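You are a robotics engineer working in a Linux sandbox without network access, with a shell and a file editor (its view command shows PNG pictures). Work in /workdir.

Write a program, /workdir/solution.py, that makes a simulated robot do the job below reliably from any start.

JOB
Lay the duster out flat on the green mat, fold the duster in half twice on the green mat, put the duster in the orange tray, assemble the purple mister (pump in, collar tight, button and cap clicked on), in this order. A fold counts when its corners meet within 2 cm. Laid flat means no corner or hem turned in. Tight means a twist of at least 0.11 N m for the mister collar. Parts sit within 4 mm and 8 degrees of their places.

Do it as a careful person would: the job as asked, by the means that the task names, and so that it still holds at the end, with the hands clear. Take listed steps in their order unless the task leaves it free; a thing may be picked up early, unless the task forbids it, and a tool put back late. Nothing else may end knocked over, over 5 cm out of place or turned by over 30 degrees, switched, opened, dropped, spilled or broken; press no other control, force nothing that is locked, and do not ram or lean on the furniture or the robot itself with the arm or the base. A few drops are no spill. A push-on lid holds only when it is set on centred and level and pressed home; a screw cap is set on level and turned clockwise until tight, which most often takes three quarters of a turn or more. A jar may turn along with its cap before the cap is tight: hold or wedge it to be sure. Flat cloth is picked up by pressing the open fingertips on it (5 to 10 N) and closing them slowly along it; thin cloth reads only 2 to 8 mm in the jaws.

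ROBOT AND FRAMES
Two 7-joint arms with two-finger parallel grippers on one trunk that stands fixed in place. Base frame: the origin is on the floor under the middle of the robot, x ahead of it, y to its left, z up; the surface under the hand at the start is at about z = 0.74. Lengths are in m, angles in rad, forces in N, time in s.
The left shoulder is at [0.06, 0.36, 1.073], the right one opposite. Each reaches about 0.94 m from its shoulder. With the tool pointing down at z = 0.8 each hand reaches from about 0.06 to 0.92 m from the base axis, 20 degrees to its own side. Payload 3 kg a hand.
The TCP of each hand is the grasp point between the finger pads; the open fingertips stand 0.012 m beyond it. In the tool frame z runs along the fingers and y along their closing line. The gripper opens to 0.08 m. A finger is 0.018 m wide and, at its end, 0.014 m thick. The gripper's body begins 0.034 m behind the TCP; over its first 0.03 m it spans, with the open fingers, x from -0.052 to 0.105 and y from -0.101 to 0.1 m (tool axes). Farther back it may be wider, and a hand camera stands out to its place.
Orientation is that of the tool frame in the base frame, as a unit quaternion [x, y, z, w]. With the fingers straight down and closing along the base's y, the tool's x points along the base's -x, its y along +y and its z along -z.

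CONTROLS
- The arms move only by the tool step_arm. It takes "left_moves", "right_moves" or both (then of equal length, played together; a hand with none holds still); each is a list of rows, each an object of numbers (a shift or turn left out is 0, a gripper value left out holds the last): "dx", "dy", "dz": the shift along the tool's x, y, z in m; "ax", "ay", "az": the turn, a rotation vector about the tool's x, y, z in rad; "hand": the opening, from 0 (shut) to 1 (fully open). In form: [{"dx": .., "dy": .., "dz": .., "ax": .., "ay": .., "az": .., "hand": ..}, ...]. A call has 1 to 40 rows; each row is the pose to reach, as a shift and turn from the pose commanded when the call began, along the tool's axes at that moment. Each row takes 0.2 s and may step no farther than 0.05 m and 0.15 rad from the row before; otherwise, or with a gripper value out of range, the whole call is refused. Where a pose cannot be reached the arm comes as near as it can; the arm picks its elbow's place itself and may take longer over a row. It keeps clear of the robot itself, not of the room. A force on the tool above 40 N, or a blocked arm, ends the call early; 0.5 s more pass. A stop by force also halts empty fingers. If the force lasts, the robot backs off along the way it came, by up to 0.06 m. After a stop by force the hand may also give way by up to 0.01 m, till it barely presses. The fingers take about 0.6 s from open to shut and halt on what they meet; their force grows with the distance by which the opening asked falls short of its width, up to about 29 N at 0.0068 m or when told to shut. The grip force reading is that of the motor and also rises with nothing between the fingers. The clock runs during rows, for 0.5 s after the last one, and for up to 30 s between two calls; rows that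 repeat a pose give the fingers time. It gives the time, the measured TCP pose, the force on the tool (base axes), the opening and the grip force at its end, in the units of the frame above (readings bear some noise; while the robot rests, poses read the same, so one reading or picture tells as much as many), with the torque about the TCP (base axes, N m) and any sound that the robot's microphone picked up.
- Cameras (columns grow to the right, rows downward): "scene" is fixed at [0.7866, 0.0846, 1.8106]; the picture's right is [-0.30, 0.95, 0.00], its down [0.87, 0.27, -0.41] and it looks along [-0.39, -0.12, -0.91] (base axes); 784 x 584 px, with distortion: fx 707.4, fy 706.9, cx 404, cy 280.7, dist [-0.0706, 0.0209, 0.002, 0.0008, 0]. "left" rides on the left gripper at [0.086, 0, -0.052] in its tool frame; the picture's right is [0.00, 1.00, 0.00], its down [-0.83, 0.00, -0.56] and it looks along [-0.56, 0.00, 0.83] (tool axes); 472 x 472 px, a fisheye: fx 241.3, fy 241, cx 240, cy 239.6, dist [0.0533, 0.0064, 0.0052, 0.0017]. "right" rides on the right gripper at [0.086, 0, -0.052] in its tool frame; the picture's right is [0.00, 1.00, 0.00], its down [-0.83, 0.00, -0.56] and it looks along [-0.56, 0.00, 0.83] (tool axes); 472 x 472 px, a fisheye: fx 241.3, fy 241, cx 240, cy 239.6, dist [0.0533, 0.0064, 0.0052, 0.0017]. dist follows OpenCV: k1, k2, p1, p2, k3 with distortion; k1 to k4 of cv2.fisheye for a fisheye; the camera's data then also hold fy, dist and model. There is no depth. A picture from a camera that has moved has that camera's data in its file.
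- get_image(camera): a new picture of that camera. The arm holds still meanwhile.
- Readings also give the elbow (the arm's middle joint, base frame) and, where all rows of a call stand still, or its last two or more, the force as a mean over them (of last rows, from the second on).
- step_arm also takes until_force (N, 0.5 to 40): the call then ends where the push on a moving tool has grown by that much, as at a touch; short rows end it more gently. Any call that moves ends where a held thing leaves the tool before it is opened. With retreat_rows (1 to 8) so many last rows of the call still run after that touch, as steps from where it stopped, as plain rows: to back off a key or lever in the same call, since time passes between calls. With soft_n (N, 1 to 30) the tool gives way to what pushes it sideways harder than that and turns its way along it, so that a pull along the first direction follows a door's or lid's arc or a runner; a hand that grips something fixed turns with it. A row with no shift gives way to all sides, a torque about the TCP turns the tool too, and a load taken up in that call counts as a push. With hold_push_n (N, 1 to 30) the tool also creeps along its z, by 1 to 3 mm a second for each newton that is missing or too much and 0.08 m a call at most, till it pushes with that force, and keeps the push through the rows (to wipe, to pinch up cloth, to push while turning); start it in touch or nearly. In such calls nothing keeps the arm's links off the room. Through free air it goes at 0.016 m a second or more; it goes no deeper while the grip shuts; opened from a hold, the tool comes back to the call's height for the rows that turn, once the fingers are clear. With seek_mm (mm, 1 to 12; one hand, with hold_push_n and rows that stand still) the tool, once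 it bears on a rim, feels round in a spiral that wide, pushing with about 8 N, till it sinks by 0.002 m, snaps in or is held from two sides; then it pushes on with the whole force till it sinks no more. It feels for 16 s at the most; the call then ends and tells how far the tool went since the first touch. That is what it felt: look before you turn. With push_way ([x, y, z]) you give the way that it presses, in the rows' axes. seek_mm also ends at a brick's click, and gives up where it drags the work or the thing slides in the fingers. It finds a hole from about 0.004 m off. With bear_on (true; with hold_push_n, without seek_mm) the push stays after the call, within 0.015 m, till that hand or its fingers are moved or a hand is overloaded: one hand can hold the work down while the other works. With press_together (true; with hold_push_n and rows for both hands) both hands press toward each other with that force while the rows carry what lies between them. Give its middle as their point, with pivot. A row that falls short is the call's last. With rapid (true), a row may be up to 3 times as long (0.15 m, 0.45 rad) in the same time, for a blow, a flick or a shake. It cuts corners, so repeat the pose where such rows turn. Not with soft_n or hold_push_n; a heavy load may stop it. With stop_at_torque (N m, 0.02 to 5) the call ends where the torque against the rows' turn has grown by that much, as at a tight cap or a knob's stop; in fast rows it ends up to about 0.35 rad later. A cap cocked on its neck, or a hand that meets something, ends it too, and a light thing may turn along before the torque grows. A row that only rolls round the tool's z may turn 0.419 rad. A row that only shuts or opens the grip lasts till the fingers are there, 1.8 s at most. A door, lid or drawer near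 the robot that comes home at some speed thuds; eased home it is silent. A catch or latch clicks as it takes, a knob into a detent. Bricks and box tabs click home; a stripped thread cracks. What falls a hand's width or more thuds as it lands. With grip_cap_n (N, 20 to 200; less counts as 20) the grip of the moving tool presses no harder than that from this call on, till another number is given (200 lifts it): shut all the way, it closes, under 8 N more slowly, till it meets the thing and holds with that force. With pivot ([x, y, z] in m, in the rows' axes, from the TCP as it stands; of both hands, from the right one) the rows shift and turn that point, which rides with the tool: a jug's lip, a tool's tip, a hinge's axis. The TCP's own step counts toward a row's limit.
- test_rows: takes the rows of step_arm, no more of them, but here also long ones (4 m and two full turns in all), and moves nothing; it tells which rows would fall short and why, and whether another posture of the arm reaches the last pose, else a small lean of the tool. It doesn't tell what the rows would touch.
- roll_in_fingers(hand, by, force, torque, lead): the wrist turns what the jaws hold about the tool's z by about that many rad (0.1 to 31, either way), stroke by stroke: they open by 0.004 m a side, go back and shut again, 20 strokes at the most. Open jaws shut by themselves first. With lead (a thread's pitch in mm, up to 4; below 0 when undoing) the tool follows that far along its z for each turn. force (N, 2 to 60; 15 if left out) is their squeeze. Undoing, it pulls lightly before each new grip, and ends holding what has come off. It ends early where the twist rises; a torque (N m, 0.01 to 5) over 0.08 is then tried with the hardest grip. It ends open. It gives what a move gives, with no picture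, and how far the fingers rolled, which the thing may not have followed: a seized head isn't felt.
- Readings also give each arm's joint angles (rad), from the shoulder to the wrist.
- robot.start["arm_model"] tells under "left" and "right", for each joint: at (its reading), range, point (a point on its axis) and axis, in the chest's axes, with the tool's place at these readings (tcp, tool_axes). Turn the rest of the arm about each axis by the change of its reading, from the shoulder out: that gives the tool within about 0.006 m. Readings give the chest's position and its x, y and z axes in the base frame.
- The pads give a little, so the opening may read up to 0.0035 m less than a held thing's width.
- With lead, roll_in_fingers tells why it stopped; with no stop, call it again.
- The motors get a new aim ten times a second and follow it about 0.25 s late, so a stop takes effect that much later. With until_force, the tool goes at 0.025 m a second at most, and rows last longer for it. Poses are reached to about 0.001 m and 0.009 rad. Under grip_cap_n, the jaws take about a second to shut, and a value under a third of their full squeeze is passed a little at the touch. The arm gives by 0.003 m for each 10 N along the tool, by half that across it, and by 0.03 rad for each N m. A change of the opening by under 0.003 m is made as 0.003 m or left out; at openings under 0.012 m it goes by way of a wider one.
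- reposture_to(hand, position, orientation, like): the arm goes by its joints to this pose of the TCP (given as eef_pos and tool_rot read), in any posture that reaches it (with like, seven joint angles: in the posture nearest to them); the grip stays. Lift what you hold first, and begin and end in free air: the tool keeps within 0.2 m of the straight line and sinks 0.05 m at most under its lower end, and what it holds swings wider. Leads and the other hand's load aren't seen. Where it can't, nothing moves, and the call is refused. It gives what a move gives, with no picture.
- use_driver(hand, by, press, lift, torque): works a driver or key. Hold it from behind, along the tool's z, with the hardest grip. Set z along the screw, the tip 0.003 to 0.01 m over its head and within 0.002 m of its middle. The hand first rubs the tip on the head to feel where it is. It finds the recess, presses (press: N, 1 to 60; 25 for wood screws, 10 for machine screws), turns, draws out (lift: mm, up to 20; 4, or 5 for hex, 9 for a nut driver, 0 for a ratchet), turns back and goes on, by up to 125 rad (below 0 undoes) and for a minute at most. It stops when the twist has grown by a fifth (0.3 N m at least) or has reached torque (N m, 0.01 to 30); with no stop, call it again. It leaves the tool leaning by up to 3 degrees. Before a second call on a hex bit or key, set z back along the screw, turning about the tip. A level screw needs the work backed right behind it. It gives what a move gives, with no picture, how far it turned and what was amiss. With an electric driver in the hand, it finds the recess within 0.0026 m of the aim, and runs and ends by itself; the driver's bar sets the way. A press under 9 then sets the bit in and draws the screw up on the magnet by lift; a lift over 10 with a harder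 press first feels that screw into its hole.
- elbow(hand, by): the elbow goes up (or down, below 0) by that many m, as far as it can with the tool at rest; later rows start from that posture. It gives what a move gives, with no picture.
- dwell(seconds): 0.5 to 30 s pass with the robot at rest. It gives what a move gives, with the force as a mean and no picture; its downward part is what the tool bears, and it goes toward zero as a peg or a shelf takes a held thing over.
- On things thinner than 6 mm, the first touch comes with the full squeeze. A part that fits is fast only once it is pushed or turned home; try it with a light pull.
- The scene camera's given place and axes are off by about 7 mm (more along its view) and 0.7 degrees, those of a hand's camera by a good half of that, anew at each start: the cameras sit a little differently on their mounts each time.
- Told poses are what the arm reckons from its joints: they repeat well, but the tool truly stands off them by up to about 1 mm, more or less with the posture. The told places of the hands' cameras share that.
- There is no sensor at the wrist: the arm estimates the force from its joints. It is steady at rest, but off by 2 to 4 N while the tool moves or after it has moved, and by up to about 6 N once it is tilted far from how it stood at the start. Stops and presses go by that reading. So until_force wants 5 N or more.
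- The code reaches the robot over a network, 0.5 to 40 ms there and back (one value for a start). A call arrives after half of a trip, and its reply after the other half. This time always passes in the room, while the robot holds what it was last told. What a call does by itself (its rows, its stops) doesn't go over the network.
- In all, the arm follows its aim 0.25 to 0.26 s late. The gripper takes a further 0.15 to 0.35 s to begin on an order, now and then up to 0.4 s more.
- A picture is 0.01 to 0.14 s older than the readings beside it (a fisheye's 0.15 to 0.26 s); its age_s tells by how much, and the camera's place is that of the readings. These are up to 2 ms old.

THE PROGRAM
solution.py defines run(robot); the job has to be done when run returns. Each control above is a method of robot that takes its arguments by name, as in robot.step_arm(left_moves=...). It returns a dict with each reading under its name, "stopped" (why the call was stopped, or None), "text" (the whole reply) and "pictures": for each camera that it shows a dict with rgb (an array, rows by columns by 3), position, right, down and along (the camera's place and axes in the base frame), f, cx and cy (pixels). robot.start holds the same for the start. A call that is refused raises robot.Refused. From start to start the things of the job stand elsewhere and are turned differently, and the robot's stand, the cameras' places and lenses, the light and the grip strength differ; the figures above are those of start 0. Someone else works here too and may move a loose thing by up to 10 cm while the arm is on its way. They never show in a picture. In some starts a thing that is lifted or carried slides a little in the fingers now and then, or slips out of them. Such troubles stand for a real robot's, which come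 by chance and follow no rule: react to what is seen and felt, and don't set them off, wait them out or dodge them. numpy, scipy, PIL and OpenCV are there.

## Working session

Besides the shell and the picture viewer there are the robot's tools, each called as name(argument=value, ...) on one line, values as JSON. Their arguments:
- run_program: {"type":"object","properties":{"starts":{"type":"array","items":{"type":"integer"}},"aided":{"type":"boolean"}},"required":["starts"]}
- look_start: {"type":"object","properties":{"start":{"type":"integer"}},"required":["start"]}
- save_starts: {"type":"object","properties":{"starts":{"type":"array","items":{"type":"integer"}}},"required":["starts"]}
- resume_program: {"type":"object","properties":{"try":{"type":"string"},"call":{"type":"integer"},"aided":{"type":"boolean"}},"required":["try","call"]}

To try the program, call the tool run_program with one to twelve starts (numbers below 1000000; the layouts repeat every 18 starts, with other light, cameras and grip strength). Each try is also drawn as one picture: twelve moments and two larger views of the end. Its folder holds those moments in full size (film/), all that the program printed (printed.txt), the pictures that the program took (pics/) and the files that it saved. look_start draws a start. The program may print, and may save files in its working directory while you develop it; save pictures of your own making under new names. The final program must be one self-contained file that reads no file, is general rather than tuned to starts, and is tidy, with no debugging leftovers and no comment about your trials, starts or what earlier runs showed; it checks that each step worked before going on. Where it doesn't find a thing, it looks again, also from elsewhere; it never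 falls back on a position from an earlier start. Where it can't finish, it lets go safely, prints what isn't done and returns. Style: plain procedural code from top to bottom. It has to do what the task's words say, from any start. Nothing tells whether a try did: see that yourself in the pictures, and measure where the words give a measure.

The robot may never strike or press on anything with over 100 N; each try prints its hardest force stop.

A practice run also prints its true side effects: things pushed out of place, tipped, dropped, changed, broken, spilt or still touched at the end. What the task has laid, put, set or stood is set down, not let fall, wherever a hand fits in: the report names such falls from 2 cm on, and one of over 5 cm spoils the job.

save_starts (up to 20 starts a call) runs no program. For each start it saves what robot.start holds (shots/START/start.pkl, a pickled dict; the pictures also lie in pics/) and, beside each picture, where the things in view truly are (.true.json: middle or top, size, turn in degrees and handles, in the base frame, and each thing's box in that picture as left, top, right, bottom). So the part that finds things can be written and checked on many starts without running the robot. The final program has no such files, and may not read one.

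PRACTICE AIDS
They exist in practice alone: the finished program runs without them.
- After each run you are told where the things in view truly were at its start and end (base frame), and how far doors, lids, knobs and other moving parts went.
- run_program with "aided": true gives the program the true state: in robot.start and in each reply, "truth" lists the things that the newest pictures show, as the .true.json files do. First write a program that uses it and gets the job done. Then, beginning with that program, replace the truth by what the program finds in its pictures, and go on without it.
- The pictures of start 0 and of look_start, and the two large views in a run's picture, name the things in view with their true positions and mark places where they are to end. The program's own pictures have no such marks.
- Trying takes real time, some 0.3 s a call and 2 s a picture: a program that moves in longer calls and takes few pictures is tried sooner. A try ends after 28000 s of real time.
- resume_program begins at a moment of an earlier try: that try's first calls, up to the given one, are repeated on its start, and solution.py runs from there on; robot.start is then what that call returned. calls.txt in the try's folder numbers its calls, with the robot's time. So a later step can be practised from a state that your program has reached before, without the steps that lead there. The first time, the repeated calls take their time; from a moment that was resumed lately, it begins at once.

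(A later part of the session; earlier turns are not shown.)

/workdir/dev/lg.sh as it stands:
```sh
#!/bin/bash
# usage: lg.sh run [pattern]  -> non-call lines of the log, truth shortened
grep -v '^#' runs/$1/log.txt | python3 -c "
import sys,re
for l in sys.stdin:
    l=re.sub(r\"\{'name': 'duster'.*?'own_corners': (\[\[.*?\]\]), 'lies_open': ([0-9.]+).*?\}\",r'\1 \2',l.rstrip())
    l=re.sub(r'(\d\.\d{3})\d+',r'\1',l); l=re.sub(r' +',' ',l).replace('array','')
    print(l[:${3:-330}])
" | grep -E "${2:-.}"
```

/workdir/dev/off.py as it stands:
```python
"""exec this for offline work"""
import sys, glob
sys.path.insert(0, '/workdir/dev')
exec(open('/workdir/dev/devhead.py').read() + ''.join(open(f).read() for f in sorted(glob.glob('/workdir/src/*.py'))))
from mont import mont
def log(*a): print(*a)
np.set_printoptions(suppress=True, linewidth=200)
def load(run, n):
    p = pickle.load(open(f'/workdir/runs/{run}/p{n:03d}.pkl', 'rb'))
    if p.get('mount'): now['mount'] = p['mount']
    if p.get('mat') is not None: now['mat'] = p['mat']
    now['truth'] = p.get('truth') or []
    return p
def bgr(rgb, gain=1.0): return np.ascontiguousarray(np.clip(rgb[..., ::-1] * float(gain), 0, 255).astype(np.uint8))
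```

run_program(starts=[15,17,7,6], aided=true)

```text
start 15: the program ran to its end; ended at 106 s after 84 calls; force stops 0; side effects: duster is still touched; picture: runs/019_start15/film.png
truly, at the start (base frame, m): duster middle [0.579, -0.021, 0.759], its own corners [[0.546, -0.074, 0.744], [0.495, -0.019, 0.761], [0.651, 0.032, 0.744], [0.644, -0.108, 0.744]], 25% lying open; green mat top [0.575, 0.018, 0.743], turned 90.0 degrees; duster tray top [0.685, -0.3, 0.744], turned -90.0 degrees; mister pump middle [0.509, -0.385, 0.817], turned -90.0 degrees; mister collar middle [0.417, -0.22, 0.76], turned 165.0 degrees; spray button middle [0.57, -0.351, 0.748], turned 91.0 degrees; mister cap middle [0.388, -0.427, 0.755], turned -100.0 degrees; turmeric pot middle [0.425, -0.475, 0.767], turned 90.0 degrees; blue tape gun middle [0.569, 0.283, 0.769], turned 0.0 degrees; salt pot middle [0.505, -0.475, 0.767], turned 90.0 degrees; cardamom pot middle [0.425, -0.557, 0.767], turned 90.0 degrees; pepper pot middle [0.505, -0.557, 0.767], turned 90.0 degrees; mister bottle middle [0.49, -0.238, 0.81], turned -90.0 degrees; coriander pot middle [0.585, -0.475, 0.767], turned 90.0 degrees; mister board middle [0.475, -0.3, 0.786], turned -90.0 degrees; chilli pot middle [0.585, -0.557, 0.767], turned 90.0 degrees
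truly, at the end (base frame, m): duster middle [0.435, -0.337, 0.937], its own corners [[0.366, -0.38, 1.041], [0.429, -0.367, 0.851], [0.478, -0.209, 0.8], [0.407, -0.405, 0.836]], 16% lying open; green mat top [0.575, 0.018, 0.743], turned 90.0 degrees; duster tray top [0.685, -0.3, 0.744], turned -90.0 degrees; mister pump middle [0.509, -0.385, 0.817], turned -90.0 degrees; mister collar middle [0.417, -0.22, 0.76], turned 165.0 degrees; spray button middle [0.57, -0.351, 0.748], turned 91.0 degrees; mister cap middle [0.388, -0.427, 0.755], turned -100.0 degrees; turmeric pot middle [0.425, -0.475, 0.767], turned 90.0 degrees; mister bottle middle [0.49, -0.238, 0.81], turned -90.0 degrees; salt pot middle [0.505, -0.475, 0.767], turned 90.0 degrees; cardamom pot middle [0.425, -0.557, 0.767], turned 90.0 degrees; mister board middle [0.475, -0.3, 0.786], turned -90.0 degrees; pepper pot middle [0.505, -0.557, 0.767], turned 90.0 degrees; coriander pot middle [0.585, -0.475, 0.767], turned 90.0 degrees; chilli pot middle [0.585, -0.557, 0.767], turned 90.0 degrees; blue tape gun middle [0.569, 0.283, 0.769], turned 0.0 degrees
truly, parts that move: brown carton back bottom flap turns from 90 (shut) to 0 (open) degrees: 0 at the start, 0 to 0 on the way, 0 at the end; brown carton right bottom flap turns from 90 (shut) to 0 (open) degrees: -0 at the start, -0 to -0 on the way, -0 at the end; brown carton back wall turns from 90 (shut) to 0 (open) degrees: 178 at the start, 178 to 178 on the way, 178 at the end; brown carton right wall turns from 90 (shut) to 0 (open) degrees: 2 at the start, 2 to 2 on the way, 2 at the end; brown carton front bottom flap turns from 90 (shut) to 0 (open) degrees: 0 at the start, 0 to 0 on the way, 0 at the end; brown carton left bottom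 flap turns from 90 (shut) to 0 (open) degrees: 0 at the start, 0 to 0 on the way, 0 at the end; brown carton back top flap turns from 90 (shut) to 0 (open) degrees: 0 at the start, 0 to 0 on the way, 0 at the end

start 17: the program ran to its end; ended at 228 s after 161 calls; force stops 0; side effects: none; picture: runs/019_start17/film.png
truly, at the start (base frame, m): duster middle [0.712, 0.16, 0.763], its own corners [[0.653, 0.123, 0.744], [0.639, 0.204, 0.752], [0.807, 0.166, 0.744], [0.764, 0.104, 0.744]], 25% lying open; green mat top [0.675, 0.168, 0.743], turned 90.0 degrees; duster tray top [0.814, -0.162, 0.744], turned -84.0 degrees; mister pump middle [0.609, -0.235, 0.817], turned -90.0 degrees; mister collar middle [0.52, -0.088, 0.76], turned 137.0 degrees; spray button middle [0.464, -0.234, 0.748], turned 146.0 degrees; mister cap middle [0.551, -0.206, 0.762], turned -91.0 degrees; mister bottle middle [0.59, -0.088, 0.81], turned -90.0 degrees; salt pot middle [0.605, -0.325, 0.767], turned 90.0 degrees; turmeric pot middle [0.525, -0.325, 0.767], turned 90.0 degrees; blue tape gun middle [0.668, 0.434, 0.769], turned 0.0 degrees; coriander pot middle [0.685, -0.325, 0.767], turned 90.0 degrees; mister board middle [0.575, -0.15, 0.786], turned -90.0 degrees; pepper pot middle [0.605, -0.407, 0.767], turned 90.0 degrees; cardamom pot middle [0.525, -0.407, 0.767], turned 90.0 degrees; chilli pot middle [0.685, -0.407, 0.767], turned 90.0 degrees
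truly, at the end (base frame, m): duster middle [0.689, 0.139, 0.762], its own corners [[0.616, 0.186, 0.744], [0.701, 0.086, 0.744], [0.75, 0.187, 0.744], [0.688, 0.195, 0.77]], 21% lying open; green mat top [0.675, 0.168, 0.743], turned 90.0 degrees; duster tray top [0.814, -0.162, 0.744], turned -84.0 degrees; mister pump middle [0.609, -0.235, 0.817], turned -90.0 degrees; mister collar middle [0.52, -0.088, 0.76], turned 137.0 degrees; spray button middle [0.464, -0.234, 0.748], turned 146.0 degrees; mister cap middle [0.551, -0.206, 0.762], turned -88.0 degrees; turmeric pot middle [0.525, -0.325, 0.767], turned 90.0 degrees; cardamom pot middle [0.525, -0.407, 0.767], turned 90.0 degrees; mister bottle middle [0.59, -0.088, 0.81], turned -90.0 degrees; salt pot middle [0.605, -0.325, 0.767], turned 90.0 degrees; mister board middle [0.575, -0.15, 0.786], turned -90.0 degrees; blue tape gun middle [0.668, 0.434, 0.769], turned 0.0 degrees; pepper pot middle [0.605, -0.407, 0.767], turned 90.0 degrees; coriander pot middle [0.685, -0.325, 0.767], turned 90.0 degrees
truly, parts that move: brown carton back bottom flap turns from 90 (shut) to 0 (open) degrees: 0 at the start, 0 to 0 on the way, 0 at the end; brown carton right bottom flap turns from 90 (shut) to 0 (open) degrees: -0 at the start, -0 to -0 on the way, -0 at the end; brown carton back wall turns from 90 (shut) to 0 (open) degrees: 178 at the start, 178 to 178 on the way, 178 at the end; brown carton right wall turns from 90 (shut) to 0 (open) degrees: 2 at the start, 2 to 2 on the way, 2 at the end; brown carton front bottom flap turns from 90 (shut) to 0 (open) degrees: 0 at the start, 0 to 0 on the way, 0 at the end; brown carton left bottom flap turns from 90 (shut) to 0 (open) degrees: 0 at the start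, 0 to 0 on the way, 0 at the end; brown carton right top flap turns from 90 (shut) to 0 (open) degrees: -0 at the start, -0 to -0 on the way, -0 at the end; brown carton back top flap turns from 90 (shut) to 0 (open) degrees: 0 at the start, 0 to 0 on the way, 0 at the end

start 7: the program ran to its end; ended at 278 s after 173 calls; force stops 3, the hardest at 40 N; side effects: none; picture: runs/019_start7/film.png
truly, at the start (base frame, m): duster middle [0.544, 0.169, 0.76], its own corners [[0.49, 0.158, 0.746], [0.475, 0.221, 0.771], [0.642, 0.183, 0.744], [0.598, 0.096, 0.745]], 26% lying open; green mat top [0.525, 0.218, 0.743], turned 90.0 degrees; duster tray top [0.679, -0.107, 0.744], turned -81.0 degrees; mister pump middle [0.459, -0.185, 0.817], turned -90.0 degrees; mister collar middle [0.441, -0.114, 0.76], turned -69.0 degrees; spray button middle [0.326, -0.041, 0.748], turned -82.0 degrees; mister cap middle [0.494, -0.114, 0.762], turned -152.0 degrees; spice spoon middle [0.686, -0.28, 0.779], turned -90.0 degrees; orange tray middle [0.679, -0.107, 0.757], turned -81.0 degrees; cumin pot middle [0.615, -0.275, 0.767], turned 90.0 degrees; spice spoon middle [0.686, -0.35, 0.779], turned -90.0 degrees; coriander pot middle [0.535, -0.275, 0.767], turned 90.0 degrees; spoon rest middle [0.685, -0.315, 0.753], turned -90.0 degrees; mister bottle middle [0.44, -0.038, 0.81], turned -90.0 degrees; chilli pot middle [0.535, -0.357, 0.767], turned 90.0 degrees; salt pot middle [0.455, -0.275, 0.767], turned 90.0 degrees
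truly, at the end (base frame, m): duster middle [0.54, 0.191, 0.753], its own corners [[0.644, 0.05, 0.744], [0.403, 0.136, 0.746], [0.471, 0.344, 0.744], [0.673, 0.203, 0.757]], 50% lying open; green mat top [0.525, 0.218, 0.743], turned 90.0 degrees; duster tray top [0.679, -0.107, 0.744], turned -81.0 degrees; mister pump middle [0.459, -0.185, 0.817], turned -90.0 degrees; mister collar middle [0.441, -0.114, 0.76], turned -69.0 degrees; spray button middle [0.326, -0.041, 0.748], turned -82.0 degrees; mister cap middle [0.494, -0.114, 0.762], turned -152.0 degrees; turmeric pot middle [0.375, -0.275, 0.767], turned 90.0 degrees; mister bottle middle [0.44, -0.038, 0.81], turned -90.0 degrees; salt pot middle [0.455, -0.275, 0.767], turned 90.0 degrees; mister board middle [0.425, -0.1, 0.786], turned -90.0 degrees; coriander pot middle [0.535, -0.275, 0.767], turned 90.0 degrees; cardamom pot middle [0.375, -0.357, 0.767], turned 90.0 degrees; pepper pot middle [0.455, -0.357, 0.767], turned 90.0 degrees; chilli pot middle [0.535, -0.357, 0.767], turned 90.0 degrees; cumin pot middle [0.615, -0.275, 0.767], turned 90.0 degrees
truly, parts that move: brown carton back bottom flap turns from 90 (shut) to 0 (open) degrees: 0 at the start, 0 to 0 on the way, 0 at the end; brown carton right bottom flap turns from 90 (shut) to 0 (open) degrees: -0 at the start, -0 to -0 on the way, -0 at the end; brown carton back wall turns from 90 (shut) to 0 (open) degrees: 178 at the start, 178 to 178 on the way, 178 at the end; brown carton right wall turns from 90 (shut) to 0 (open) degrees: 2 at the start, 2 to 2 on the way, 2 at the end; brown carton back top flap turns from 90 (shut) to 0 (open) degrees: 0 at the start, 0 to 0 on the way, 0 at the end; brown carton front bottom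 flap turns from 90 (shut) to 0 (open) degrees: 0 at the start, 0 to 0 on the way, 0 at the end; brown carton left bottom flap turns from 90 (shut) to 0 (open) degrees: 0 at the start, 0 to 0 on the way, 0 at the end

start 6: the program ran to its end; ended at 238 s after 162 calls; force stops 0; side effects: none; picture: runs/019_start6/film.png
truly, at the start (base frame, m): duster middle [0.496, 0.126, 0.764], its own corners [[0.473, 0.079, 0.744], [0.434, 0.136, 0.754], [0.575, 0.151, 0.744], [0.564, 0.084, 0.745]], 19% lying open; green mat top [0.475, 0.068, 0.743], turned 90.0 degrees; duster tray top [0.623, -0.262, 0.744], turned -93.0 degrees; mister pump middle [0.409, -0.335, 0.817], turned -90.0 degrees; mister collar middle [0.35, -0.326, 0.76], turned -174.0 degrees; spray button middle [0.4, -0.274, 0.756], turned 136.0 degrees; mister cap middle [0.334, -0.216, 0.762], turned 87.0 degrees; coriander pot middle [0.485, -0.425, 0.767], turned 90.0 degrees; cumin pot middle [0.565, -0.425, 0.767], turned 90.0 degrees; salt pot middle [0.405, -0.425, 0.767], turned 90.0 degrees; spice spoon middle [0.636, -0.43, 0.779], turned -90.0 degrees; chilli pot middle [0.485, -0.507, 0.767], turned 90.0 degrees; pepper pot middle [0.405, -0.507, 0.767], turned 90.0 degrees; spice spoon middle [0.636, -0.5, 0.779], turned -90.0 degrees; turmeric pot middle [0.325, -0.425, 0.767], turned 90.0 degrees; mister bottle middle [0.39, -0.188, 0.81], turned -90.0 degrees
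truly, at the end (base frame, m): duster middle [0.503, 0.094, 0.766], its own corners [[0.405, 0.045, 0.744], [0.549, 0.053, 0.744], [0.589, 0.081, 0.752], [0.499, 0.107, 0.759]], 19% lying open; green mat top [0.475, 0.068, 0.743], turned 90.0 degrees; duster tray top [0.623, -0.262, 0.744], turned -93.0 degrees; mister pump middle [0.409, -0.335, 0.817], turned -90.0 degrees; mister collar middle [0.35, -0.326, 0.76], turned -174.0 degrees; spray button middle [0.4, -0.274, 0.756], turned 136.0 degrees; mister cap middle [0.334, -0.216, 0.762], turned 87.0 degrees; salt pot middle [0.405, -0.425, 0.767], turned 90.0 degrees; mister bottle middle [0.39, -0.188, 0.81], turned -90.0 degrees; turmeric pot middle [0.325, -0.425, 0.767], turned 90.0 degrees; coriander pot middle [0.485, -0.425, 0.767], turned 90.0 degrees; mister board middle [0.375, -0.25, 0.786], turned -90.0 degrees; pepper pot middle [0.405, -0.507, 0.767], turned 90.0 degrees; cardamom pot middle [0.325, -0.507, 0.767], turned 90.0 degrees; chilli pot middle [0.485, -0.507, 0.767], turned 90.0 degrees; cumin pot middle [0.565, -0.425, 0.767], turned 90.0 degrees
truly, parts that move: brown carton back wall turns from 90 (shut) to 0 (open) degrees: 178 at the start, 178 to 178 on the way, 178 at the end; brown carton back bottom flap turns from 90 (shut) to 0 (open) degrees: 0 at the start, 0 to 0 on the way, 0 at the end; brown carton right wall turns from 90 (shut) to 0 (open) degrees: 2 at the start, 2 to 2 on the way, 2 at the end; brown carton right bottom flap turns from 90 (shut) to 0 (open) degrees: -0 at the start, -0 to -0 on the way, -0 at the end; brown carton back top flap turns from 90 (shut) to 0 (open) degrees: 0 at the start, 0 to 0 on the way, 0 at the end; brown carton right top flap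 turns from 90 (shut) to 0 (open) degrees: -0 at the start, -0 to -0 on the way, -0 at the end; brown carton left wall turns from 90 (shut) to 0 (open) degrees: 2 at the start, 2 to 2 on the way, 2 at the end
```

```bash
cd /workdir && python3 dev/sumc.py 019 6 'APEX|LOOK' 15 17 7 6; for k in 15 17 6; do dev/lg.sh 019_start$k 'APEX|READY|LAID|TAKEN' 200; done
```

```text
15 
   L9 flat? #37 t35 a0.268 p2:065 C02 r:024/02 l:024/02 A13 MISS 
   L14 flat? #79 t102 a0 
   L15 end #84 t105 a0
17 
   L9 flat? #37 t38 a0.272 p2:023 C MISS 
   L13 flat? #70 t86 a0.271 p2:023 C018 r:023/018 l:023/018 A17 MISS 
   L18 flat? #112 t152 a0.275 p2:029 C02 r:029/02 l:029/02 A22 p-2:023 r:023/02! MISS 
   L23 end #161 t228 a0.23
7 
   L9 flat? #37 t37 a0.277 p2:052 C02 r:046/017 l:046/017 A13 STOP p-2:032 r:029/017 l:029/017 STOP 
   L14 flat? #84 t116 a0.272 p2:087 C014 r:02/014 l:02/014 A18 MISS 
   L19 flat? #126 t192 a0.235 p2:026 C014 r:026/014 l:023/014 A23 p-2:023 r:023/014 l:023/014 STOP 
   L24 end #173 t278 a0.508
6 
   L9 flat? #37 t37 a0.217 p2:029 C019 r:029/019 l:029/019 A13 MISS 
   L14 flat? #79 t104 a0.25 p2:026 C014 r:026/012 l:026/012 A18 MISS 
   L19 flat? #120 t171 a0.198 p2:036 C019 r:034/019 l:034/019 A23 MISS 
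   L24 end #162 t237 a0.202
TAKEN 0.002 0.002 [[0.526, -0.07, 1.066], [0.479, -0.004, 1.178], [0.532, 0.042, 1.254], [0.508, -0.002, 1.11]] 0.1
READY None 0.002 0.002 [[0.726, -0.05, 1.04], [0.672, 0.164, 0.85], [0.662, 0.27, 0.907], [0.707, 0.092, 0.809]] 0.15
LAID None 0.002 0.002 [[0.465, -0.121, 0.83], [0.504, 0.119, 0.744], [0.438, 0.232, 0.741], [0.583, 0.061, 0.744]] 0.4
APEX 13 [] [[0.455, -0.124, 0.837], [0.504, 0.119, 0.744], [0.425, 0.233, 0.741], [0.584, 0.061, 0.744]] 0.48
TAKEN 0.002 0.0 [[0.699, 0.182, 1.147], [0.63, 0.188, 1.371], [0.652, 0.158, 1.149], [0.615, 0.079, 1.039]] 0.15
TAKEN 0.002 0.001 [[0.659, 0.207, 1.334], [0.555, 0.181, 1.223], [0.659, 0.166, 1.261], [0.664, 0.152, 1.133]] 0.13
READY None 0.002 0.001 [[0.786, 0.387, 0.975], [0.736, 0.34, 0.855], [0.816, 0.236, 0.965], [0.844, 0.114, 0.995]] 0.17
LAID None 0.002 0.001 [[0.523, 0.318, 0.762], [0.567, 0.301, 0.752], [0.545, 0.165, 0.762], [0.571, 0.038, 0.786]] 0.19
APEX 17 [] [[0.515, 0.292, 0.744], [0.567, 0.301, 0.752], [0.568, 0.159, 0.751], [0.573, 0.038, 0.801]] 0.23
TAKEN 0.002 0.002 [[0.59, 0.214, 1.177], [0.674, 0.157, 1.05], [0.594, 0.19, 1.214], [0.596, 0.152, 1.354]] 0.09
READY None 0.002 0.002 [[0.8, 0.326, 0.83], [0.838, 0.109, 1.002], [0.775, 0.297, 0.882], [0.72, 0.383, 0.999]] 0.22
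LAID None 0.002 0.002 [[0.651, 0.29, 0.744], [0.574, 0.035, 0.795], [0.581, 0.252, 0.749], [0.461, 0.312, 0.787]] 0.37
APEX 22 [(([-0.021, 0.123]), 1.495, np.float64(0.250)), (([-0.174, 0.211]), 1.298, np.float64(0.328))] [[0.651, 0.29, 0.744], [0.568, 0.034, 0.809], [0.58, 0.252, 0.75], [0.457, 0.341, 0.741]] 0.4
READY out of reach 0.002 0.002 [[0.506, 0.062, 1.009], [0.741, -0.065, 1.095], [0.713, -0.026, 0.898], [0.556, 0.03, 0.808]] 0.16
TAKEN 0.002 0.001 [[0.418, 0.037, 1.069], [0.423, 0.066, 1.212], [0.453, 0.026, 1.3], [0.404, 0.006, 1.141]] 0.12
READY None 0.002 0.001 [[0.632, -0.003, 1.001], [0.581, 0.213, 0.869], [0.597, 0.211, 0.976], [0.578, 0.089, 0.866]] 0.17
LAID None 0.002 0.001 [[0.37, -0.073, 0.793], [0.395, 0.163, 0.744], [0.341, 0.144, 0.771], [0.409, 0.042, 0.744]] 0.26
APEX 13 [] [[0.374, -0.073, 0.806], [0.395, 0.162, 0.744], [0.327, 0.139, 0.768], [0.409, 0.042, 0.745]] 0.29
TAKEN 0.002 0.001 [[0.392, 0.059, 1.123], [0.42, 0.083, 1.354], [0.41, 0.132, 1.098], [0.455, 0.028, 0.988]] 0.13
READY None 0.002 0.001 [[0.597, 0.173, 0.871], [0.545, 0.334, 1.004], [0.618, 0.177, 0.805], [0.632, 0.01, 1.032]] 0.28
LAID None 0.002 0.001 [[0.423, 0.125, 0.745], [0.284, 0.265, 0.794], [0.493, 0.149, 0.744], [0.364, -0.061, 0.823]] 0.43
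APEX 18 [] [[0.423, 0.125, 0.745], [0.28, 0.283, 0.742], [0.493, 0.149, 0.744], [0.358, -0.061, 0.828]] 0.44
TAKEN 0.003 0.001 [[0.412, 0.008, 1.176], [0.425, 0.075, 1.232], [0.381, 0.041, 1.222], [0.412, 0.085, 1.352]] 0.11
READY None 0.003 0.001 [[0.635, 0.004, 1.006], [0.542, 0.226, 0.883], [0.559, 0.14, 0.884], [0.556, 0.257, 1.003]] 0.16
LAID None 0.003 0.001 [[0.372, -0.066, 0.798], [0.345, 0.172, 0.744], [0.362, 0.086, 0.744], [0.295, 0.187, 0.796]] 0.16
APEX 23 [] [[0.367, -0.069, 0.81], [0.345, 0.171, 0.744], [0.362, 0.086, 0.744], [0.293, 0.171, 0.756]] 0.18
```

View /workdir/v/a.png

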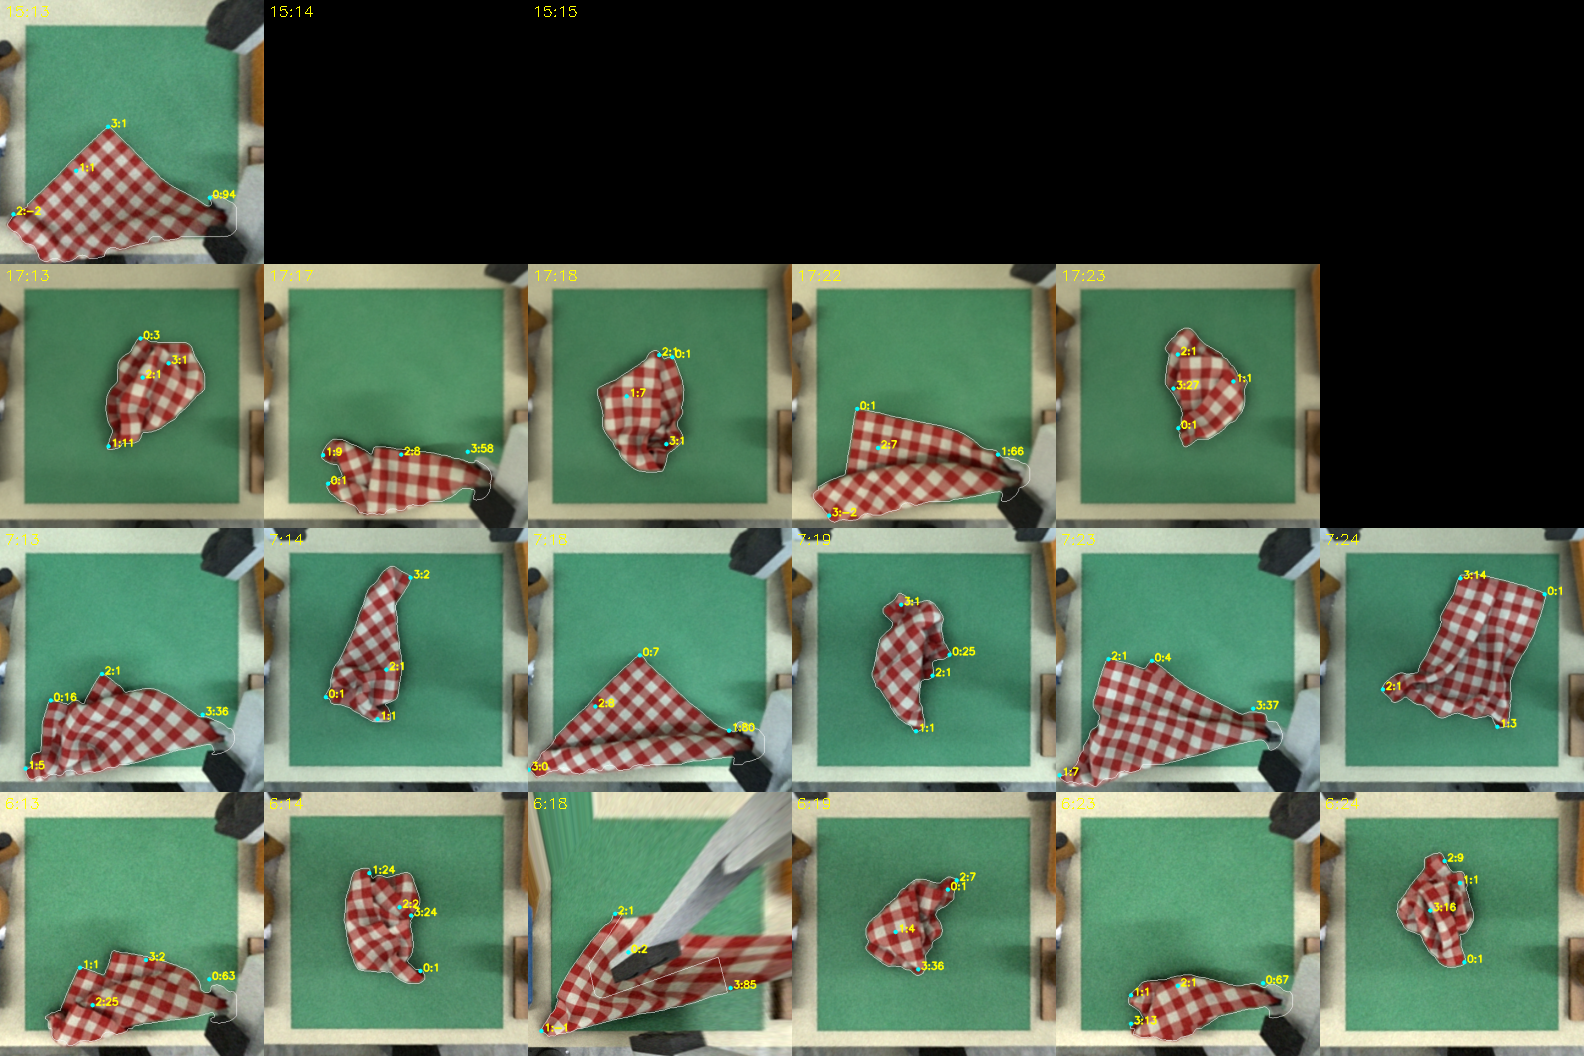

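```bash
cd /workdir && python3 dev/sumc.py 017 1 'APEX|LOOK' 0 1 2 3 4 5 7 9 11 12 13 14 16 17 2>&1 | cut -c1-150 | head -50; ls runs | grep 017
```

```text
0 
   L9 flat? #37 t37 a0.345 p2:028 C017 r:024/017 l:024/017 A14 p2:035 r:034/016 l:034/016 T15 MISS take_third_corner 
   L16 flat? #93 t130 a0.292 p2:026 C019 r:026/019 l:026/019 A21 p2: p0.0:024 r:023/019 l:023/019 T22 REFUSED right  NO POSTURE right  MISS take_third
   L23 flat? #154 t235 a0.269 p2:031 C019 r:022/019 l:022/019 A28 p2: p0.0:023 r:023/019 l:023/019 T29 REFUSED right  NO POSTURE right  MISS take_thir
   L30 flat? #215 t337 a0.256
1 
   L9 flat? #37 t35 a0.253 p2:033 C019 r:022/019 l:022/019 A14 p2: p0.0: p-2: p-3:019 STOP MISS take_second_corner 
   L15 flat? #94 t131 a0.238 p2: p0.0:015 p-2:067 C022 STOP r:/022 MISS take_second_corner 
   L20 flat? #135 t199 a0.24 p2:041 C019 r:041/019 l:041/019 A25 p2: p0.0: p-2:011 STOP STOP p-3: MISS take_second_corner 
   L26 flat? #192 t290 a0.269
2 
   L9 flat? #37 t36 a0.23 p2:032 C02 r:032/02 l:032/02 A14 p2: p0.0: p-2: p-3: MISS take_second_corner 
   L15 flat? #93 t139 a0.263 p2:031 C029 r:029/029 l:029/029 A20 p2:025 r:025/029 l:025/029 T21 REFUSED right  NO POSTURE right  MISS take_third_corne
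   L22 flat? #151 t237 a0.244 p2:027 C023 r:027/023 l:027/023 A27 p2: p0.0:025 r:025/023 l:025/023 T28 REFUSED right  NO POSTURE right  MISS take_thir
   L29 flat? #212 t337 a0.216
3 
   L9 flat? #37 t36 a0.319 p2:048 C021 r:045/021 l:045/021 A14 p2: p0.0:014 p-2:029 r:021/019 l:021/019 T15 REFUSED right  NO POSTURE right  MISS take
   L16 flat? #101 t140 a0.367 p2:038 C018 r:035/019 l:035/019 A21 p2: p0.0: STOP p-2: STOP p-3: MISS take_second_corner 
   L22 flat? #158 t237 a0.233 p2:006 p0.0:018 MISS take_lowest_corner 
   L26 flat? #185 t281 a0.232
4 
   L9 flat? #37 t38 a0.286 p2:026 C023 r:026/023 l:026/023 A14 p2: p0.0: p-2:031 STOP r:01/023! MISS take_third_corner 
   L15 flat? #91 t127 a0.229 p2:039 C018 r:039/018 l:039/018 A20 p2: p0.0: STOP p-2: STOP p-3: MISS take_second_corner 
   L21 flat? #148 t228 a0.242 p2:026 C021 r:026/021 l:026/021 A26 p2: p0.0:008 p-2: STOP STOP p-3: MISS take_second_corner 
   L27 flat? #205 t322 a0.271
5 
   L9 flat? #37 t38 a0.23 p2:036 C029 r:032/029 l:032/029 A14 p2:025 r:025/029 l:025/029 T15 REFUSED right  NO POSTURE right  MISS take_third_corner 
   L16 flat? #95 t129 a0.272 p2:017 p0.0:015 p-2:047 C019 r:021/019 l:021/019 A21 p2:025 r:025/019 l:025/019 T22 REFUSED right  NO POSTURE right  MISS
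   L23 flat? #156 t245 a0.507 p2: p0.0: STOP p-2:008 STOP p-3: MISS <lambda> 
   L24 flat? #182 t277 a0.511
7 
   L9 flat? #37 t37 a0.277 p2:07 C017 r:035/017 l:035/017 A14 p2: p0.0: STOP p-2:023 r:023/017 l:023/017 T15 REFUSED right  NO POSTURE right  MISS tak
   L16 flat? #100 t133 a0.589 MISS <lambda> 
   L17 flat? #109 t141 a0.589 p2:041 C017 r:035/017 l:035/017 A22 p2: p0.0:023 r:023/017 l:023/017 T23 REFUSED right  NO POSTURE right  MISS take_thir
   L24 flat? #168 t236 a0.652
9 
   L9 flat? #37 t38 a0.255 p2:03 C019 r:029/019 l:029/019 A14 p2:034 r:034/019 l:034/019 T15 REFUSED right  NO POSTURE right  MISS take_third_corner 
   L16 flat? #92 t131 a0.404 p2:032 C019 r:032/019 l:032/019 A21 p2: p0.0: p-2:026 r:026/019 l:026/019 T22 REFUSED right  NO POSTURE right  MISS take_
   L23 flat? #153 t240 a0.446 p2:026 C019 r:022/019 l:022/019 A28 p2: p0.0:026 r:026/018 l:026/018 T29 REFUSED right  NO POSTURE right  MISS take_thir
   L30 flat? #214 t340 a0.258
Traceback (most recent call last):
  File "/workdir/dev/sumc.py", line 4, in <module>
    t=open(f'/workdir/runs/{run}_start{k}/log.txt').read()
      ~~~~^^^^^^^^^^^^^^^^^^^^^^^^^^^^^^^^^^^^^^^^^
FileNotFoundError: [Errno 2] No such file or directory: '/workdir/runs/017_start11/log.txt'
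017_start0
017_start1
017_start10
017_start13
017_start14
017_start17
017_start2
017_start3
017_start4
017_start5
017_start7
017_start9
```

```bash
cd /workdir && A=$(for k in 0 1 2 3 4 5 7 9 10 13 14 17; do echo -n "017_start$k:$(grep -o '^APEX [0-9]*' runs/017_start$k/log.txt | cut -d' ' -f2 | head -2 | paste -sd,) "; done); TIPS=1 python3 dev/tops.py 6 0.55 $A; grep '^#' runs/019_start15/log.txt | sed -n '56,76p' | cut -c1-40,100-330 | cut -c1-200; grep '^#' runs/019_start6/log.txt | sed -n '98,104p' | cut -c1-330
```

```text
#56 t=67.9 (8s)  n7  L [0.5108, 0.2033, 5, -0.3, -0.1, 2.2, -0.0, 1.2, -1.0] R [0.5802, -0.0596, 1.1504] [1.83, -0.01, -0.0] F[-3.2, -0.2, -0.7] w0.002 J[0.4, 0.1, 0.2, 1.7, -0.0, 1.3, -1.3] 
#57 t=70.4 (8s)  n10  L [0.6549, 0.2423,0.4, 0.2, -0.2, 1.9, 0.1, 1.0, -1.2] R [0.7246, -0.0217, 1.0105] [1.83, 0.01, -0.0] F[-0.8, 0.8, 0.4] w0.002 J[0.4, 0.7, 0.1, 1.2, -0.1, 1.2, -1.3] 
#58 t=73.1 (9s)  n11  L [0.3941, 0.1728,5, 0.2, -0.0, 2.8, 0.0, 0.2, -0.8] R [0.4634, -0.0931, 0.7997] [1.84, -0.0, 0.0] F[-1.0, 0.2, 0.8] w0.002 J[0.4, 0.4, 0.2, 2.4, -0.2, 0.4, -1.1] 
#59 t=74.2 (4s)  n1  L [0.3941, 0.1729,  0.2, -0.0, 2.8, 0.0, 0.2, -0.8] 
#60 t=75.6 (5s)  n4  L [0.3938, 0.1735, , -0.2, -0.0, 2.8, -0.0, 0.5, -0.8] R [0.4643, -0.0915, 0.8153] [1.57, 0.1, -0.35] F[-3.4, -0.3, -0.8] w0.002 J[1.1, 0.4, -0.5, 2.6, -0.4, -0.2, -0.5] 
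#61 t=76.3 (2s)  n1  L [0.3942, 0.1733, , -0.4, -0.1, 2.7, -0.0, 0.8, -0.8] 
#62 t=79.4 (10s) reposture_to n0 {'hand'511, 1.058614850873306], 'like': [0.40588701318445236, 0.5801672324502768, -0.0002898191584919848, 1.2238884620934691, 0.041627337475618024, 1.7351747986450583,
#63 t=80.3 (3s)  n2  L [0.6411, 0.1007, , 0.6, 0.0, 1.2, 0.0, 1.7, 0.1] 
#64 image left -> p013
#65 t=81.5 (3s)  n1  L [0.6411, 0.1007, , 0.6, 0.0, 1.2, 0.0, 1.7, 0.1] 
#66 t=82.6 (3s)  n2  L [0.6416, 0.1014,  0.6, 0.0, 1.0, 0.0, 1.9, 0.1] 
#67 t=86.0 (8s) reposture_to n0 {'hand':e': [-0.21436200381076362, -0.6377021317257426, -0.010503347619622653, 2.648672699963553, -0.006890076380302932, 1.13065713210883, -0.22002159454737677], 'orien
#68 t=86.7 (3s)  n1  L [0.4001, 0.4383, 0.6, -0.0, 2.6, -0.0, 1.1, -0.2] 
#69 t=90.9 (15s)  n18  R [0.5143, 0.0188 0.6, -0.1, 2.0, 0.1, 0.5, -0.6] 
#70 t=92.0 (4s)  n1  R [0.5147, 0.0184, 6, -0.1, 2.0, 0.1, 0.5, -0.6] 
#71 t=92.9 (4s)  n2  R [0.5149, 0.0177, 0.4, -0.1, 2.1, 0.1, 0.6, -0.5] 
#72 t=93.6 (2s)  n1  L [0.3999, 0.4378,  -0.6, -0.0, 2.6, -0.0, 1.1, -0.2] 
#73 t=94.5 (2s)  n2  L [0.399, 0.4382, 1, -0.7, -0.0, 2.5, -0.0, 1.3, -0.2] 
#74 t=95.4 (3s)  n2  R [0.5143, 0.0179, 2, -0.1, 2.0, 0.0, 0.9, -0.5] 
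#75 t=97.6 (8s) reposture_to n0 {'hand':ke': [-0.11312109106815753, -0.6620152779319826, -0.008933547321781263, 2.664910060627346, -0.005943180583917986, 1.1385444823697375, -0.11772080628485859], 'or
#76 t=98.3 (3s)  n1  R [0.4006, -0.401, , -0.7, -0.0, 2.7, -0.0, 1.1, -0.1] 
#98 t=136.3 (9s)  n7  L [0.4044, 0.278, 1.1499] [-1.31, -0.0, -0.0] F[0.3, -0.1, -0.1] w0.0026 J[0.4, -0.7, -0.1, 2.5, -0.1, 1.3, -1.0] R [0.4813, -0.0112, 1.1495] [1.83, -0.01, -0.0] F[0.7, -0.5, -0.2] w0.0012 J[0.5, -0.0, 0.2, 1.9, 0.0, 1.3, -1.1] 
#99 t=138.8 (7s)  n10  L [0.5491, 0.3169, 1.0098] [-1.31, -0.0, 0.01] F[-0.3, 0.8, 0.5] w0.0026 J[0.3, -0.1, -0.2, 2.3, -0.0, 0.9, -1.2] R [0.626, 0.0279, 1.0098] [1.83, 0.0, 0.0] F[-0.3, -0.1, -1.1] w0.0012 J[0.4, 0.5, 0.2, 1.6, -0.1, 1.1, -1.2] 
#100 t=144.3 (15s)  n11  L [0.2882, 0.2481, 0.7993] [-1.31, -0.0, 0.0] F[0.6, 1.2, 0.8] w0.0026 J[-0.8, -0.6, 1.8, 3.0, 1.5, 0.6, -1.8] R [0.3658, -0.0427, 0.8002] [1.83, 0.0, -0.0] F[-0.2, 0.2, -0.7] w0.0012 J[0.6, 0.3, 0.2, 2.6, -0.2, 0.3, -0.9] 
#101 t=145.6 (5s)  n1  L [0.2882, 0.2481, 0.7994] [-1.31, -0.0, 0.0] F[0.4, 1.4, 0.8] w0.0396 J[-0.8, -0.6, 1.8, 3.0, 1.5, 0.6, -1.8] 
#102 t=147.1 (5s)  n4  L [0.2893, 0.2473, 0.8358] [-1.31, 0.01, 0.0] F[0.6, 1.0, 0.4] w0.0396 J[-0.6, -1.2, 1.6, 3.0, 1.6, 1.2, -1.7] R [0.3655, -0.0422, 0.8071] [1.7, 0.05, -0.18] F[-1.0, -0.5, -1.9] w0.0012 J[0.9, 0.3, -0.2, 2.6, -0.5, 0.1, -0.4] | left hand out of reach, approached as far as the arm can: row 2 (row 2: joint 4
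#103 t=148.4 (4s)  n2  L [0.2912, 0.2467, 0.8476] [-1.31, 0.01, 0.0] F[-0.1, -0.6, 0.2] w0.0396 J[-0.5, -1.4, 1.6, 3.0, 1.6, 1.4, -1.7] | left hand out of reach, approached as far as the arm can: row 1 (row 1: joint 4 at its end (1 is at the shoulder); short by 0.06 m and 0.0 rad)
#104 image left -> p018
```

View /workdir/v/a.png

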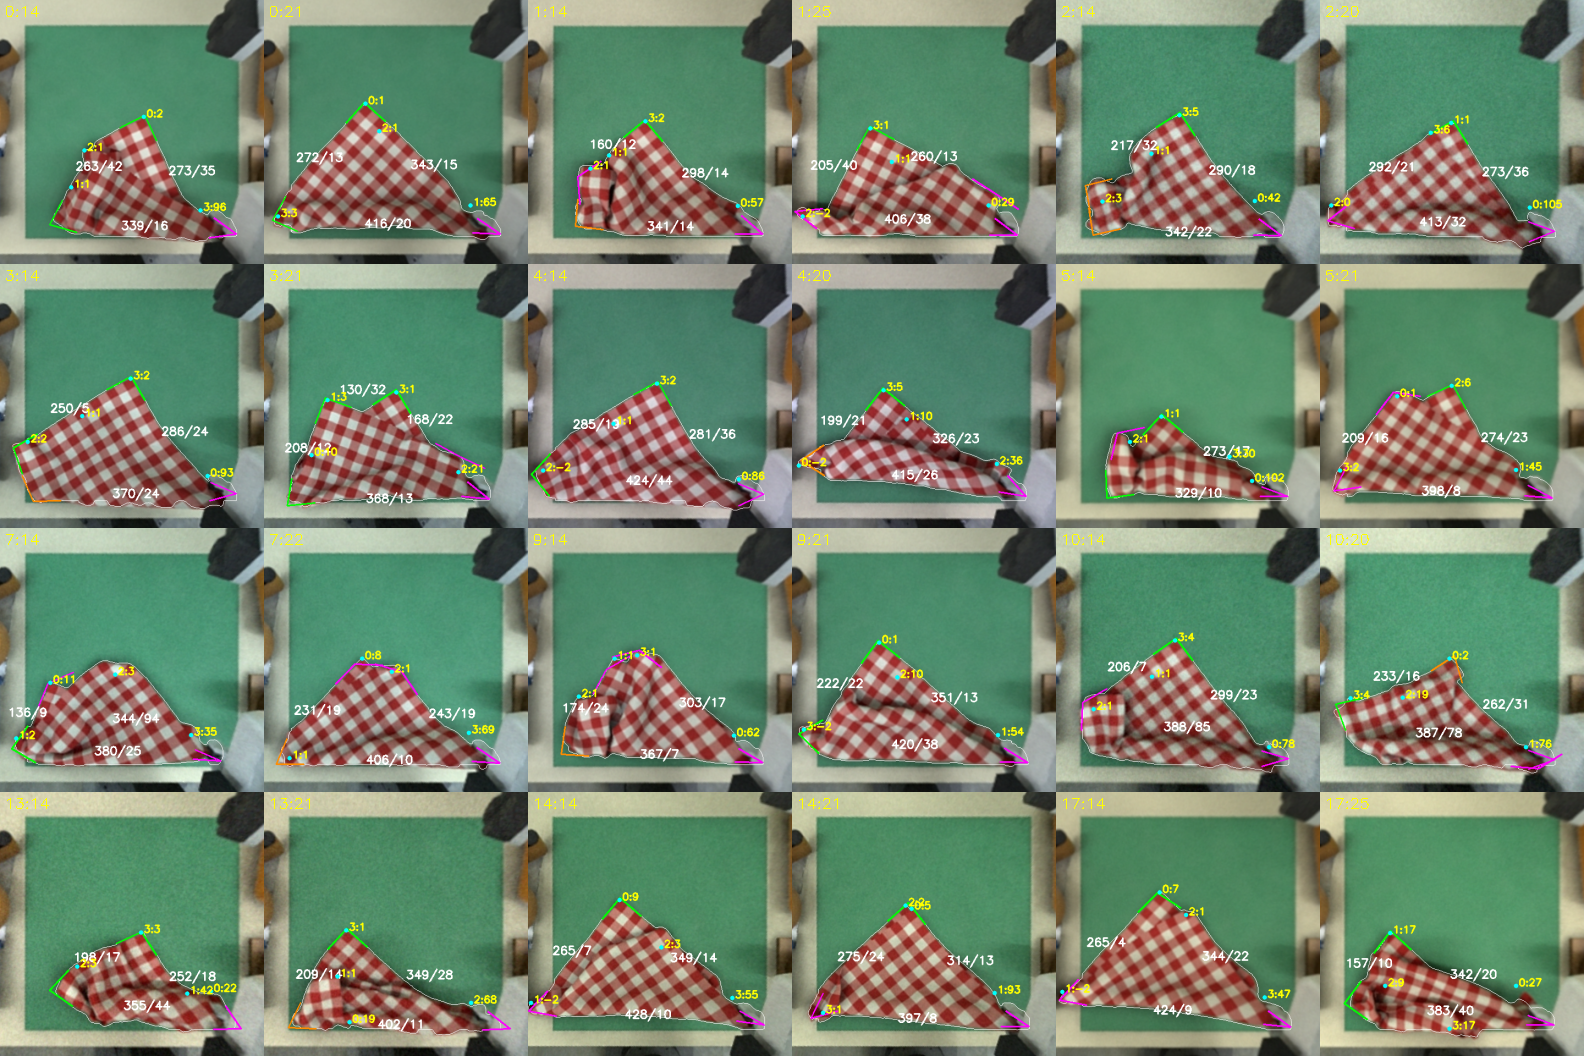

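```bash
cd /workdir && ls runs/019_start15/film | head -20; grep '^#' runs/019_start7/log.txt | grep -i "stopped" | cut -c1-420; grep '^#' runs/019_start17/log.txt | grep -i "reach" | cut -c1-560; python3 - <<'EOF'
import cv2
im=cv2.imread('/workdir/runs/019_start15/film.png'); print(im.shape)
h=im.shape[0]; cv2.imwrite('/workdir/v/a.png',im[int(h*0.58):])
EOF
```

```text
00_0s.png
01_11s.png
02_17s.png
03_30s.png
04_41s.png
05_46s.png
06_58s.png
07_66s.png
08_79s.png
09_92s.png
10_98s.png
11_106s.png
#68 t=90.7 (7s)  n3  L [0.4058, 0.352, 0.7592] [-1.56, 0.1, 0.01] F[1.8, -1.9, 3.5] w0.0557 J[0.1, 0.3, -0.2, 2.8, -0.7, 0.1, -0.9] | stops so far: 1, the hardest at 40 N stopped in row 3 (left hand): the force on the tool passed its limit at 40 N (the readings are from after the stop); the commanded pose is now the measured one
#76 t=106.2 (10s)  n7  L [0.4829, 0.3408, 0.7588] [-0.44, -0.03, 0.01] F[1.1, -0.1, 2.6] w0.0557 J[-0.3, 0.4, 0.3, 2.6, -0.4, 0.2, -0.1] | stops so far: 2, the hardest at 40 N stopped in row 7 (left hand): the force on the tool passed its limit at 40 N (the readings are from after the stop); the commanded pose is now the measured one
#165 t=267.0 (7s)  n8  L [0.4792, 0.3315, 0.7582] [-0.45, -0.02, 0.01] F[1.1, 0.6, 1.2] w0.0554 J[-0.3, 0.4, 0.2, 2.6, -0.4, 0.2, -0.1] | stops so far: 3, the hardest at 40 N stopped in row 6 (left hand): the force on the tool passed its limit at 40 N (the readings are from after the stop); the commanded pose is now the measured one
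#146 t=208.7 (16s)  n17  L [0.5179, 0.0532, 1.0507] [-0.5, 0.0, -0.01] F[-0.4, 0.6, 0.2] w0.0023 J[0.3, 0.0, 0.3, 2.1, -0.0, 1.0, 0.1] R [0.7181, -0.0561, 1.1007] [2.7, 0.0, -0.01] F[0.5, 0.4, -2.2] w0.002 J[0.7, 0.6, -0.4, 1.2, 0.2, 1.4, -2.4] | left hand out of reach, approached as far as the arm can: row 14 (row 14: the arm would meet the other arm; short by 0.014 m and 0.052 rad)
(1000, 1280, 3)
```

View /workdir/v/a.png

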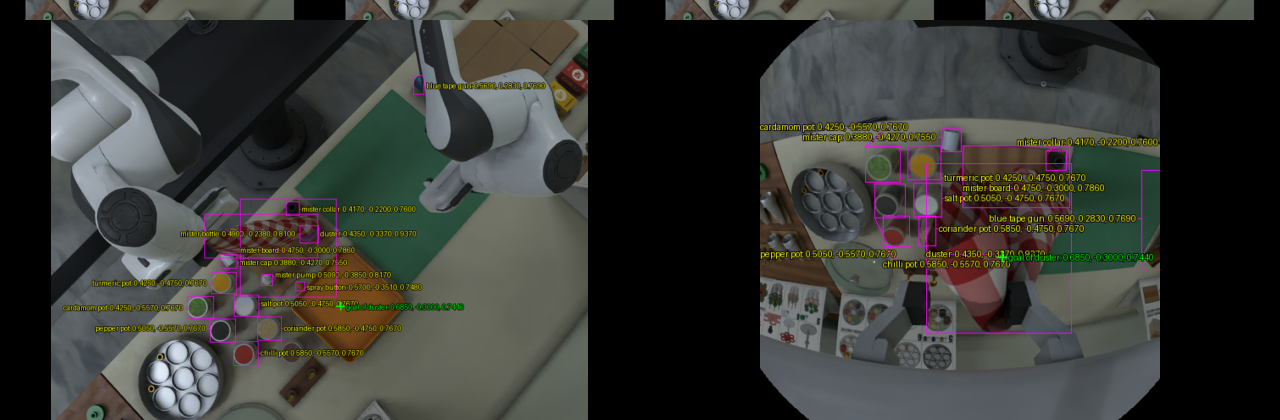

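```bash
cd /workdir && dev/lg.sh 019_start7 'APEX|READY|LAID|DOWN|OPENED|PINCH' 260 | tail -16; dev/lg.sh 019_start7 'APEX|READY|LAID|DOWN|OPENED|PINCH' 260 | head -10 | tail -7; TIPS=1 python3 dev/tops.py 4 0.8 019_start7:13,14,23,24
```

```text
LAID None 0.002 0.001 [[0.45, 0.303, 0.798], [0.417, 0.254, 0.744], [0.518, 0.234, 0.744], [0.682, 0.176, 0.848]] 0.2
DOWN [[0.452, 0.332, 0.747], [0.417, 0.253, 0.744], [0.508, 0.236, 0.744], [0.674, 0.192, 0.745]] 0.25
OPENED [(0.055, [1.1, -0.1, 2.6])] [[0.456, 0.344, 0.746], [0.417, 0.252, 0.744], [0.507, 0.236, 0.745], [0.674, 0.192, 0.745]] 0.25
PINCH 0.002 [('left', 0.758, 0.008, 5.0)]
READY None 0.002 0.001 [[0.657, 0.281, 0.808], [0.664, 0.158, 1.018], [0.608, 0.382, 0.855], [0.627, 0.526, 0.95]] 0.17
LAID None 0.002 0.001 [[0.533, 0.255, 0.75], [0.406, 0.089, 0.814], [0.439, 0.336, 0.752], [0.339, 0.467, 0.745]] 0.41
APEX 18 [] [[0.533, 0.255, 0.75], [0.396, 0.093, 0.823], [0.44, 0.336, 0.751], [0.325, 0.457, 0.743]] 0.41
PINCH 0.002 [('left', 0.759, 0.002, 5.8)]
READY None 0.002 0.001 [[0.642, 0.317, 0.808], [0.57, 0.507, 0.992], [0.637, 0.389, 0.801], [0.691, 0.176, 0.973]] 0.22
LAID None 0.002 0.001 [[0.523, 0.284, 0.747], [0.31, 0.437, 0.781], [0.526, 0.363, 0.744], [0.424, 0.099, 0.759]] 0.43
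APEX 23 [(([0.005, 0.148]), 1.573, np.float64(0.282))] [[0.523, 0.284, 0.747], [0.315, 0.452, 0.75], [0.526, 0.363, 0.744], [0.436, 0.1, 0.78]] 0.45
PINCH -0.002 [('left', 0.757, 0.002, 3.2)]
READY None 0.002 0.001 [[0.575, -0.069, 0.815], [0.387, 0.115, 0.761], [0.36, 0.111, 0.968], [0.581, -0.01, 1.011]] 0.14
LAID None 0.002 0.001 [[0.643, 0.05, 0.744], [0.403, 0.136, 0.746], [0.449, 0.3, 0.8], [0.675, 0.185, 0.844]] 0.46
DOWN [[0.644, 0.05, 0.744], [0.403, 0.136, 0.746], [0.466, 0.335, 0.744], [0.673, 0.203, 0.757]] 0.49
OPENED [(0.055, [1.1, 0.6, 1.2])] [[0.644, 0.05, 0.744], [0.403, 0.136, 0.746], [0.471, 0.344, 0.744], [0.673, 0.203, 0.757]] 0.5
APEX 13 [(([-0.077, 0.155]), 1.746, np.float64(0.267))] [[0.451, 0.366, 0.759], [0.327, 0.412, 0.748], [0.499, 0.273, 0.744], [0.425, 0.09, 0.779]] 0.37
PINCH -0.002 [('left', 0.758, 0.003, 8.2)]
READY None 0.002 0.001 [[0.361, 0.116, 0.966], [0.34, 0.103, 0.887], [0.442, 0.078, 0.887], [0.589, -0.015, 1.014]] 0.17
LAID None 0.002 0.001 [[0.45, 0.303, 0.798], [0.417, 0.254, 0.744], [0.518, 0.234, 0.744], [0.682, 0.176, 0.848]] 0.2
DOWN [[0.452, 0.332, 0.747], [0.417, 0.253, 0.744], [0.508, 0.236, 0.744], [0.674, 0.192, 0.745]] 0.25
OPENED [(0.055, [1.1, -0.1, 2.6])] [[0.456, 0.344, 0.746], [0.417, 0.252, 0.744], [0.507, 0.236, 0.745], [0.674, 0.192, 0.745]] 0.25
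PINCH 0.002 [('left', 0.758, 0.008, 5.0)]
```

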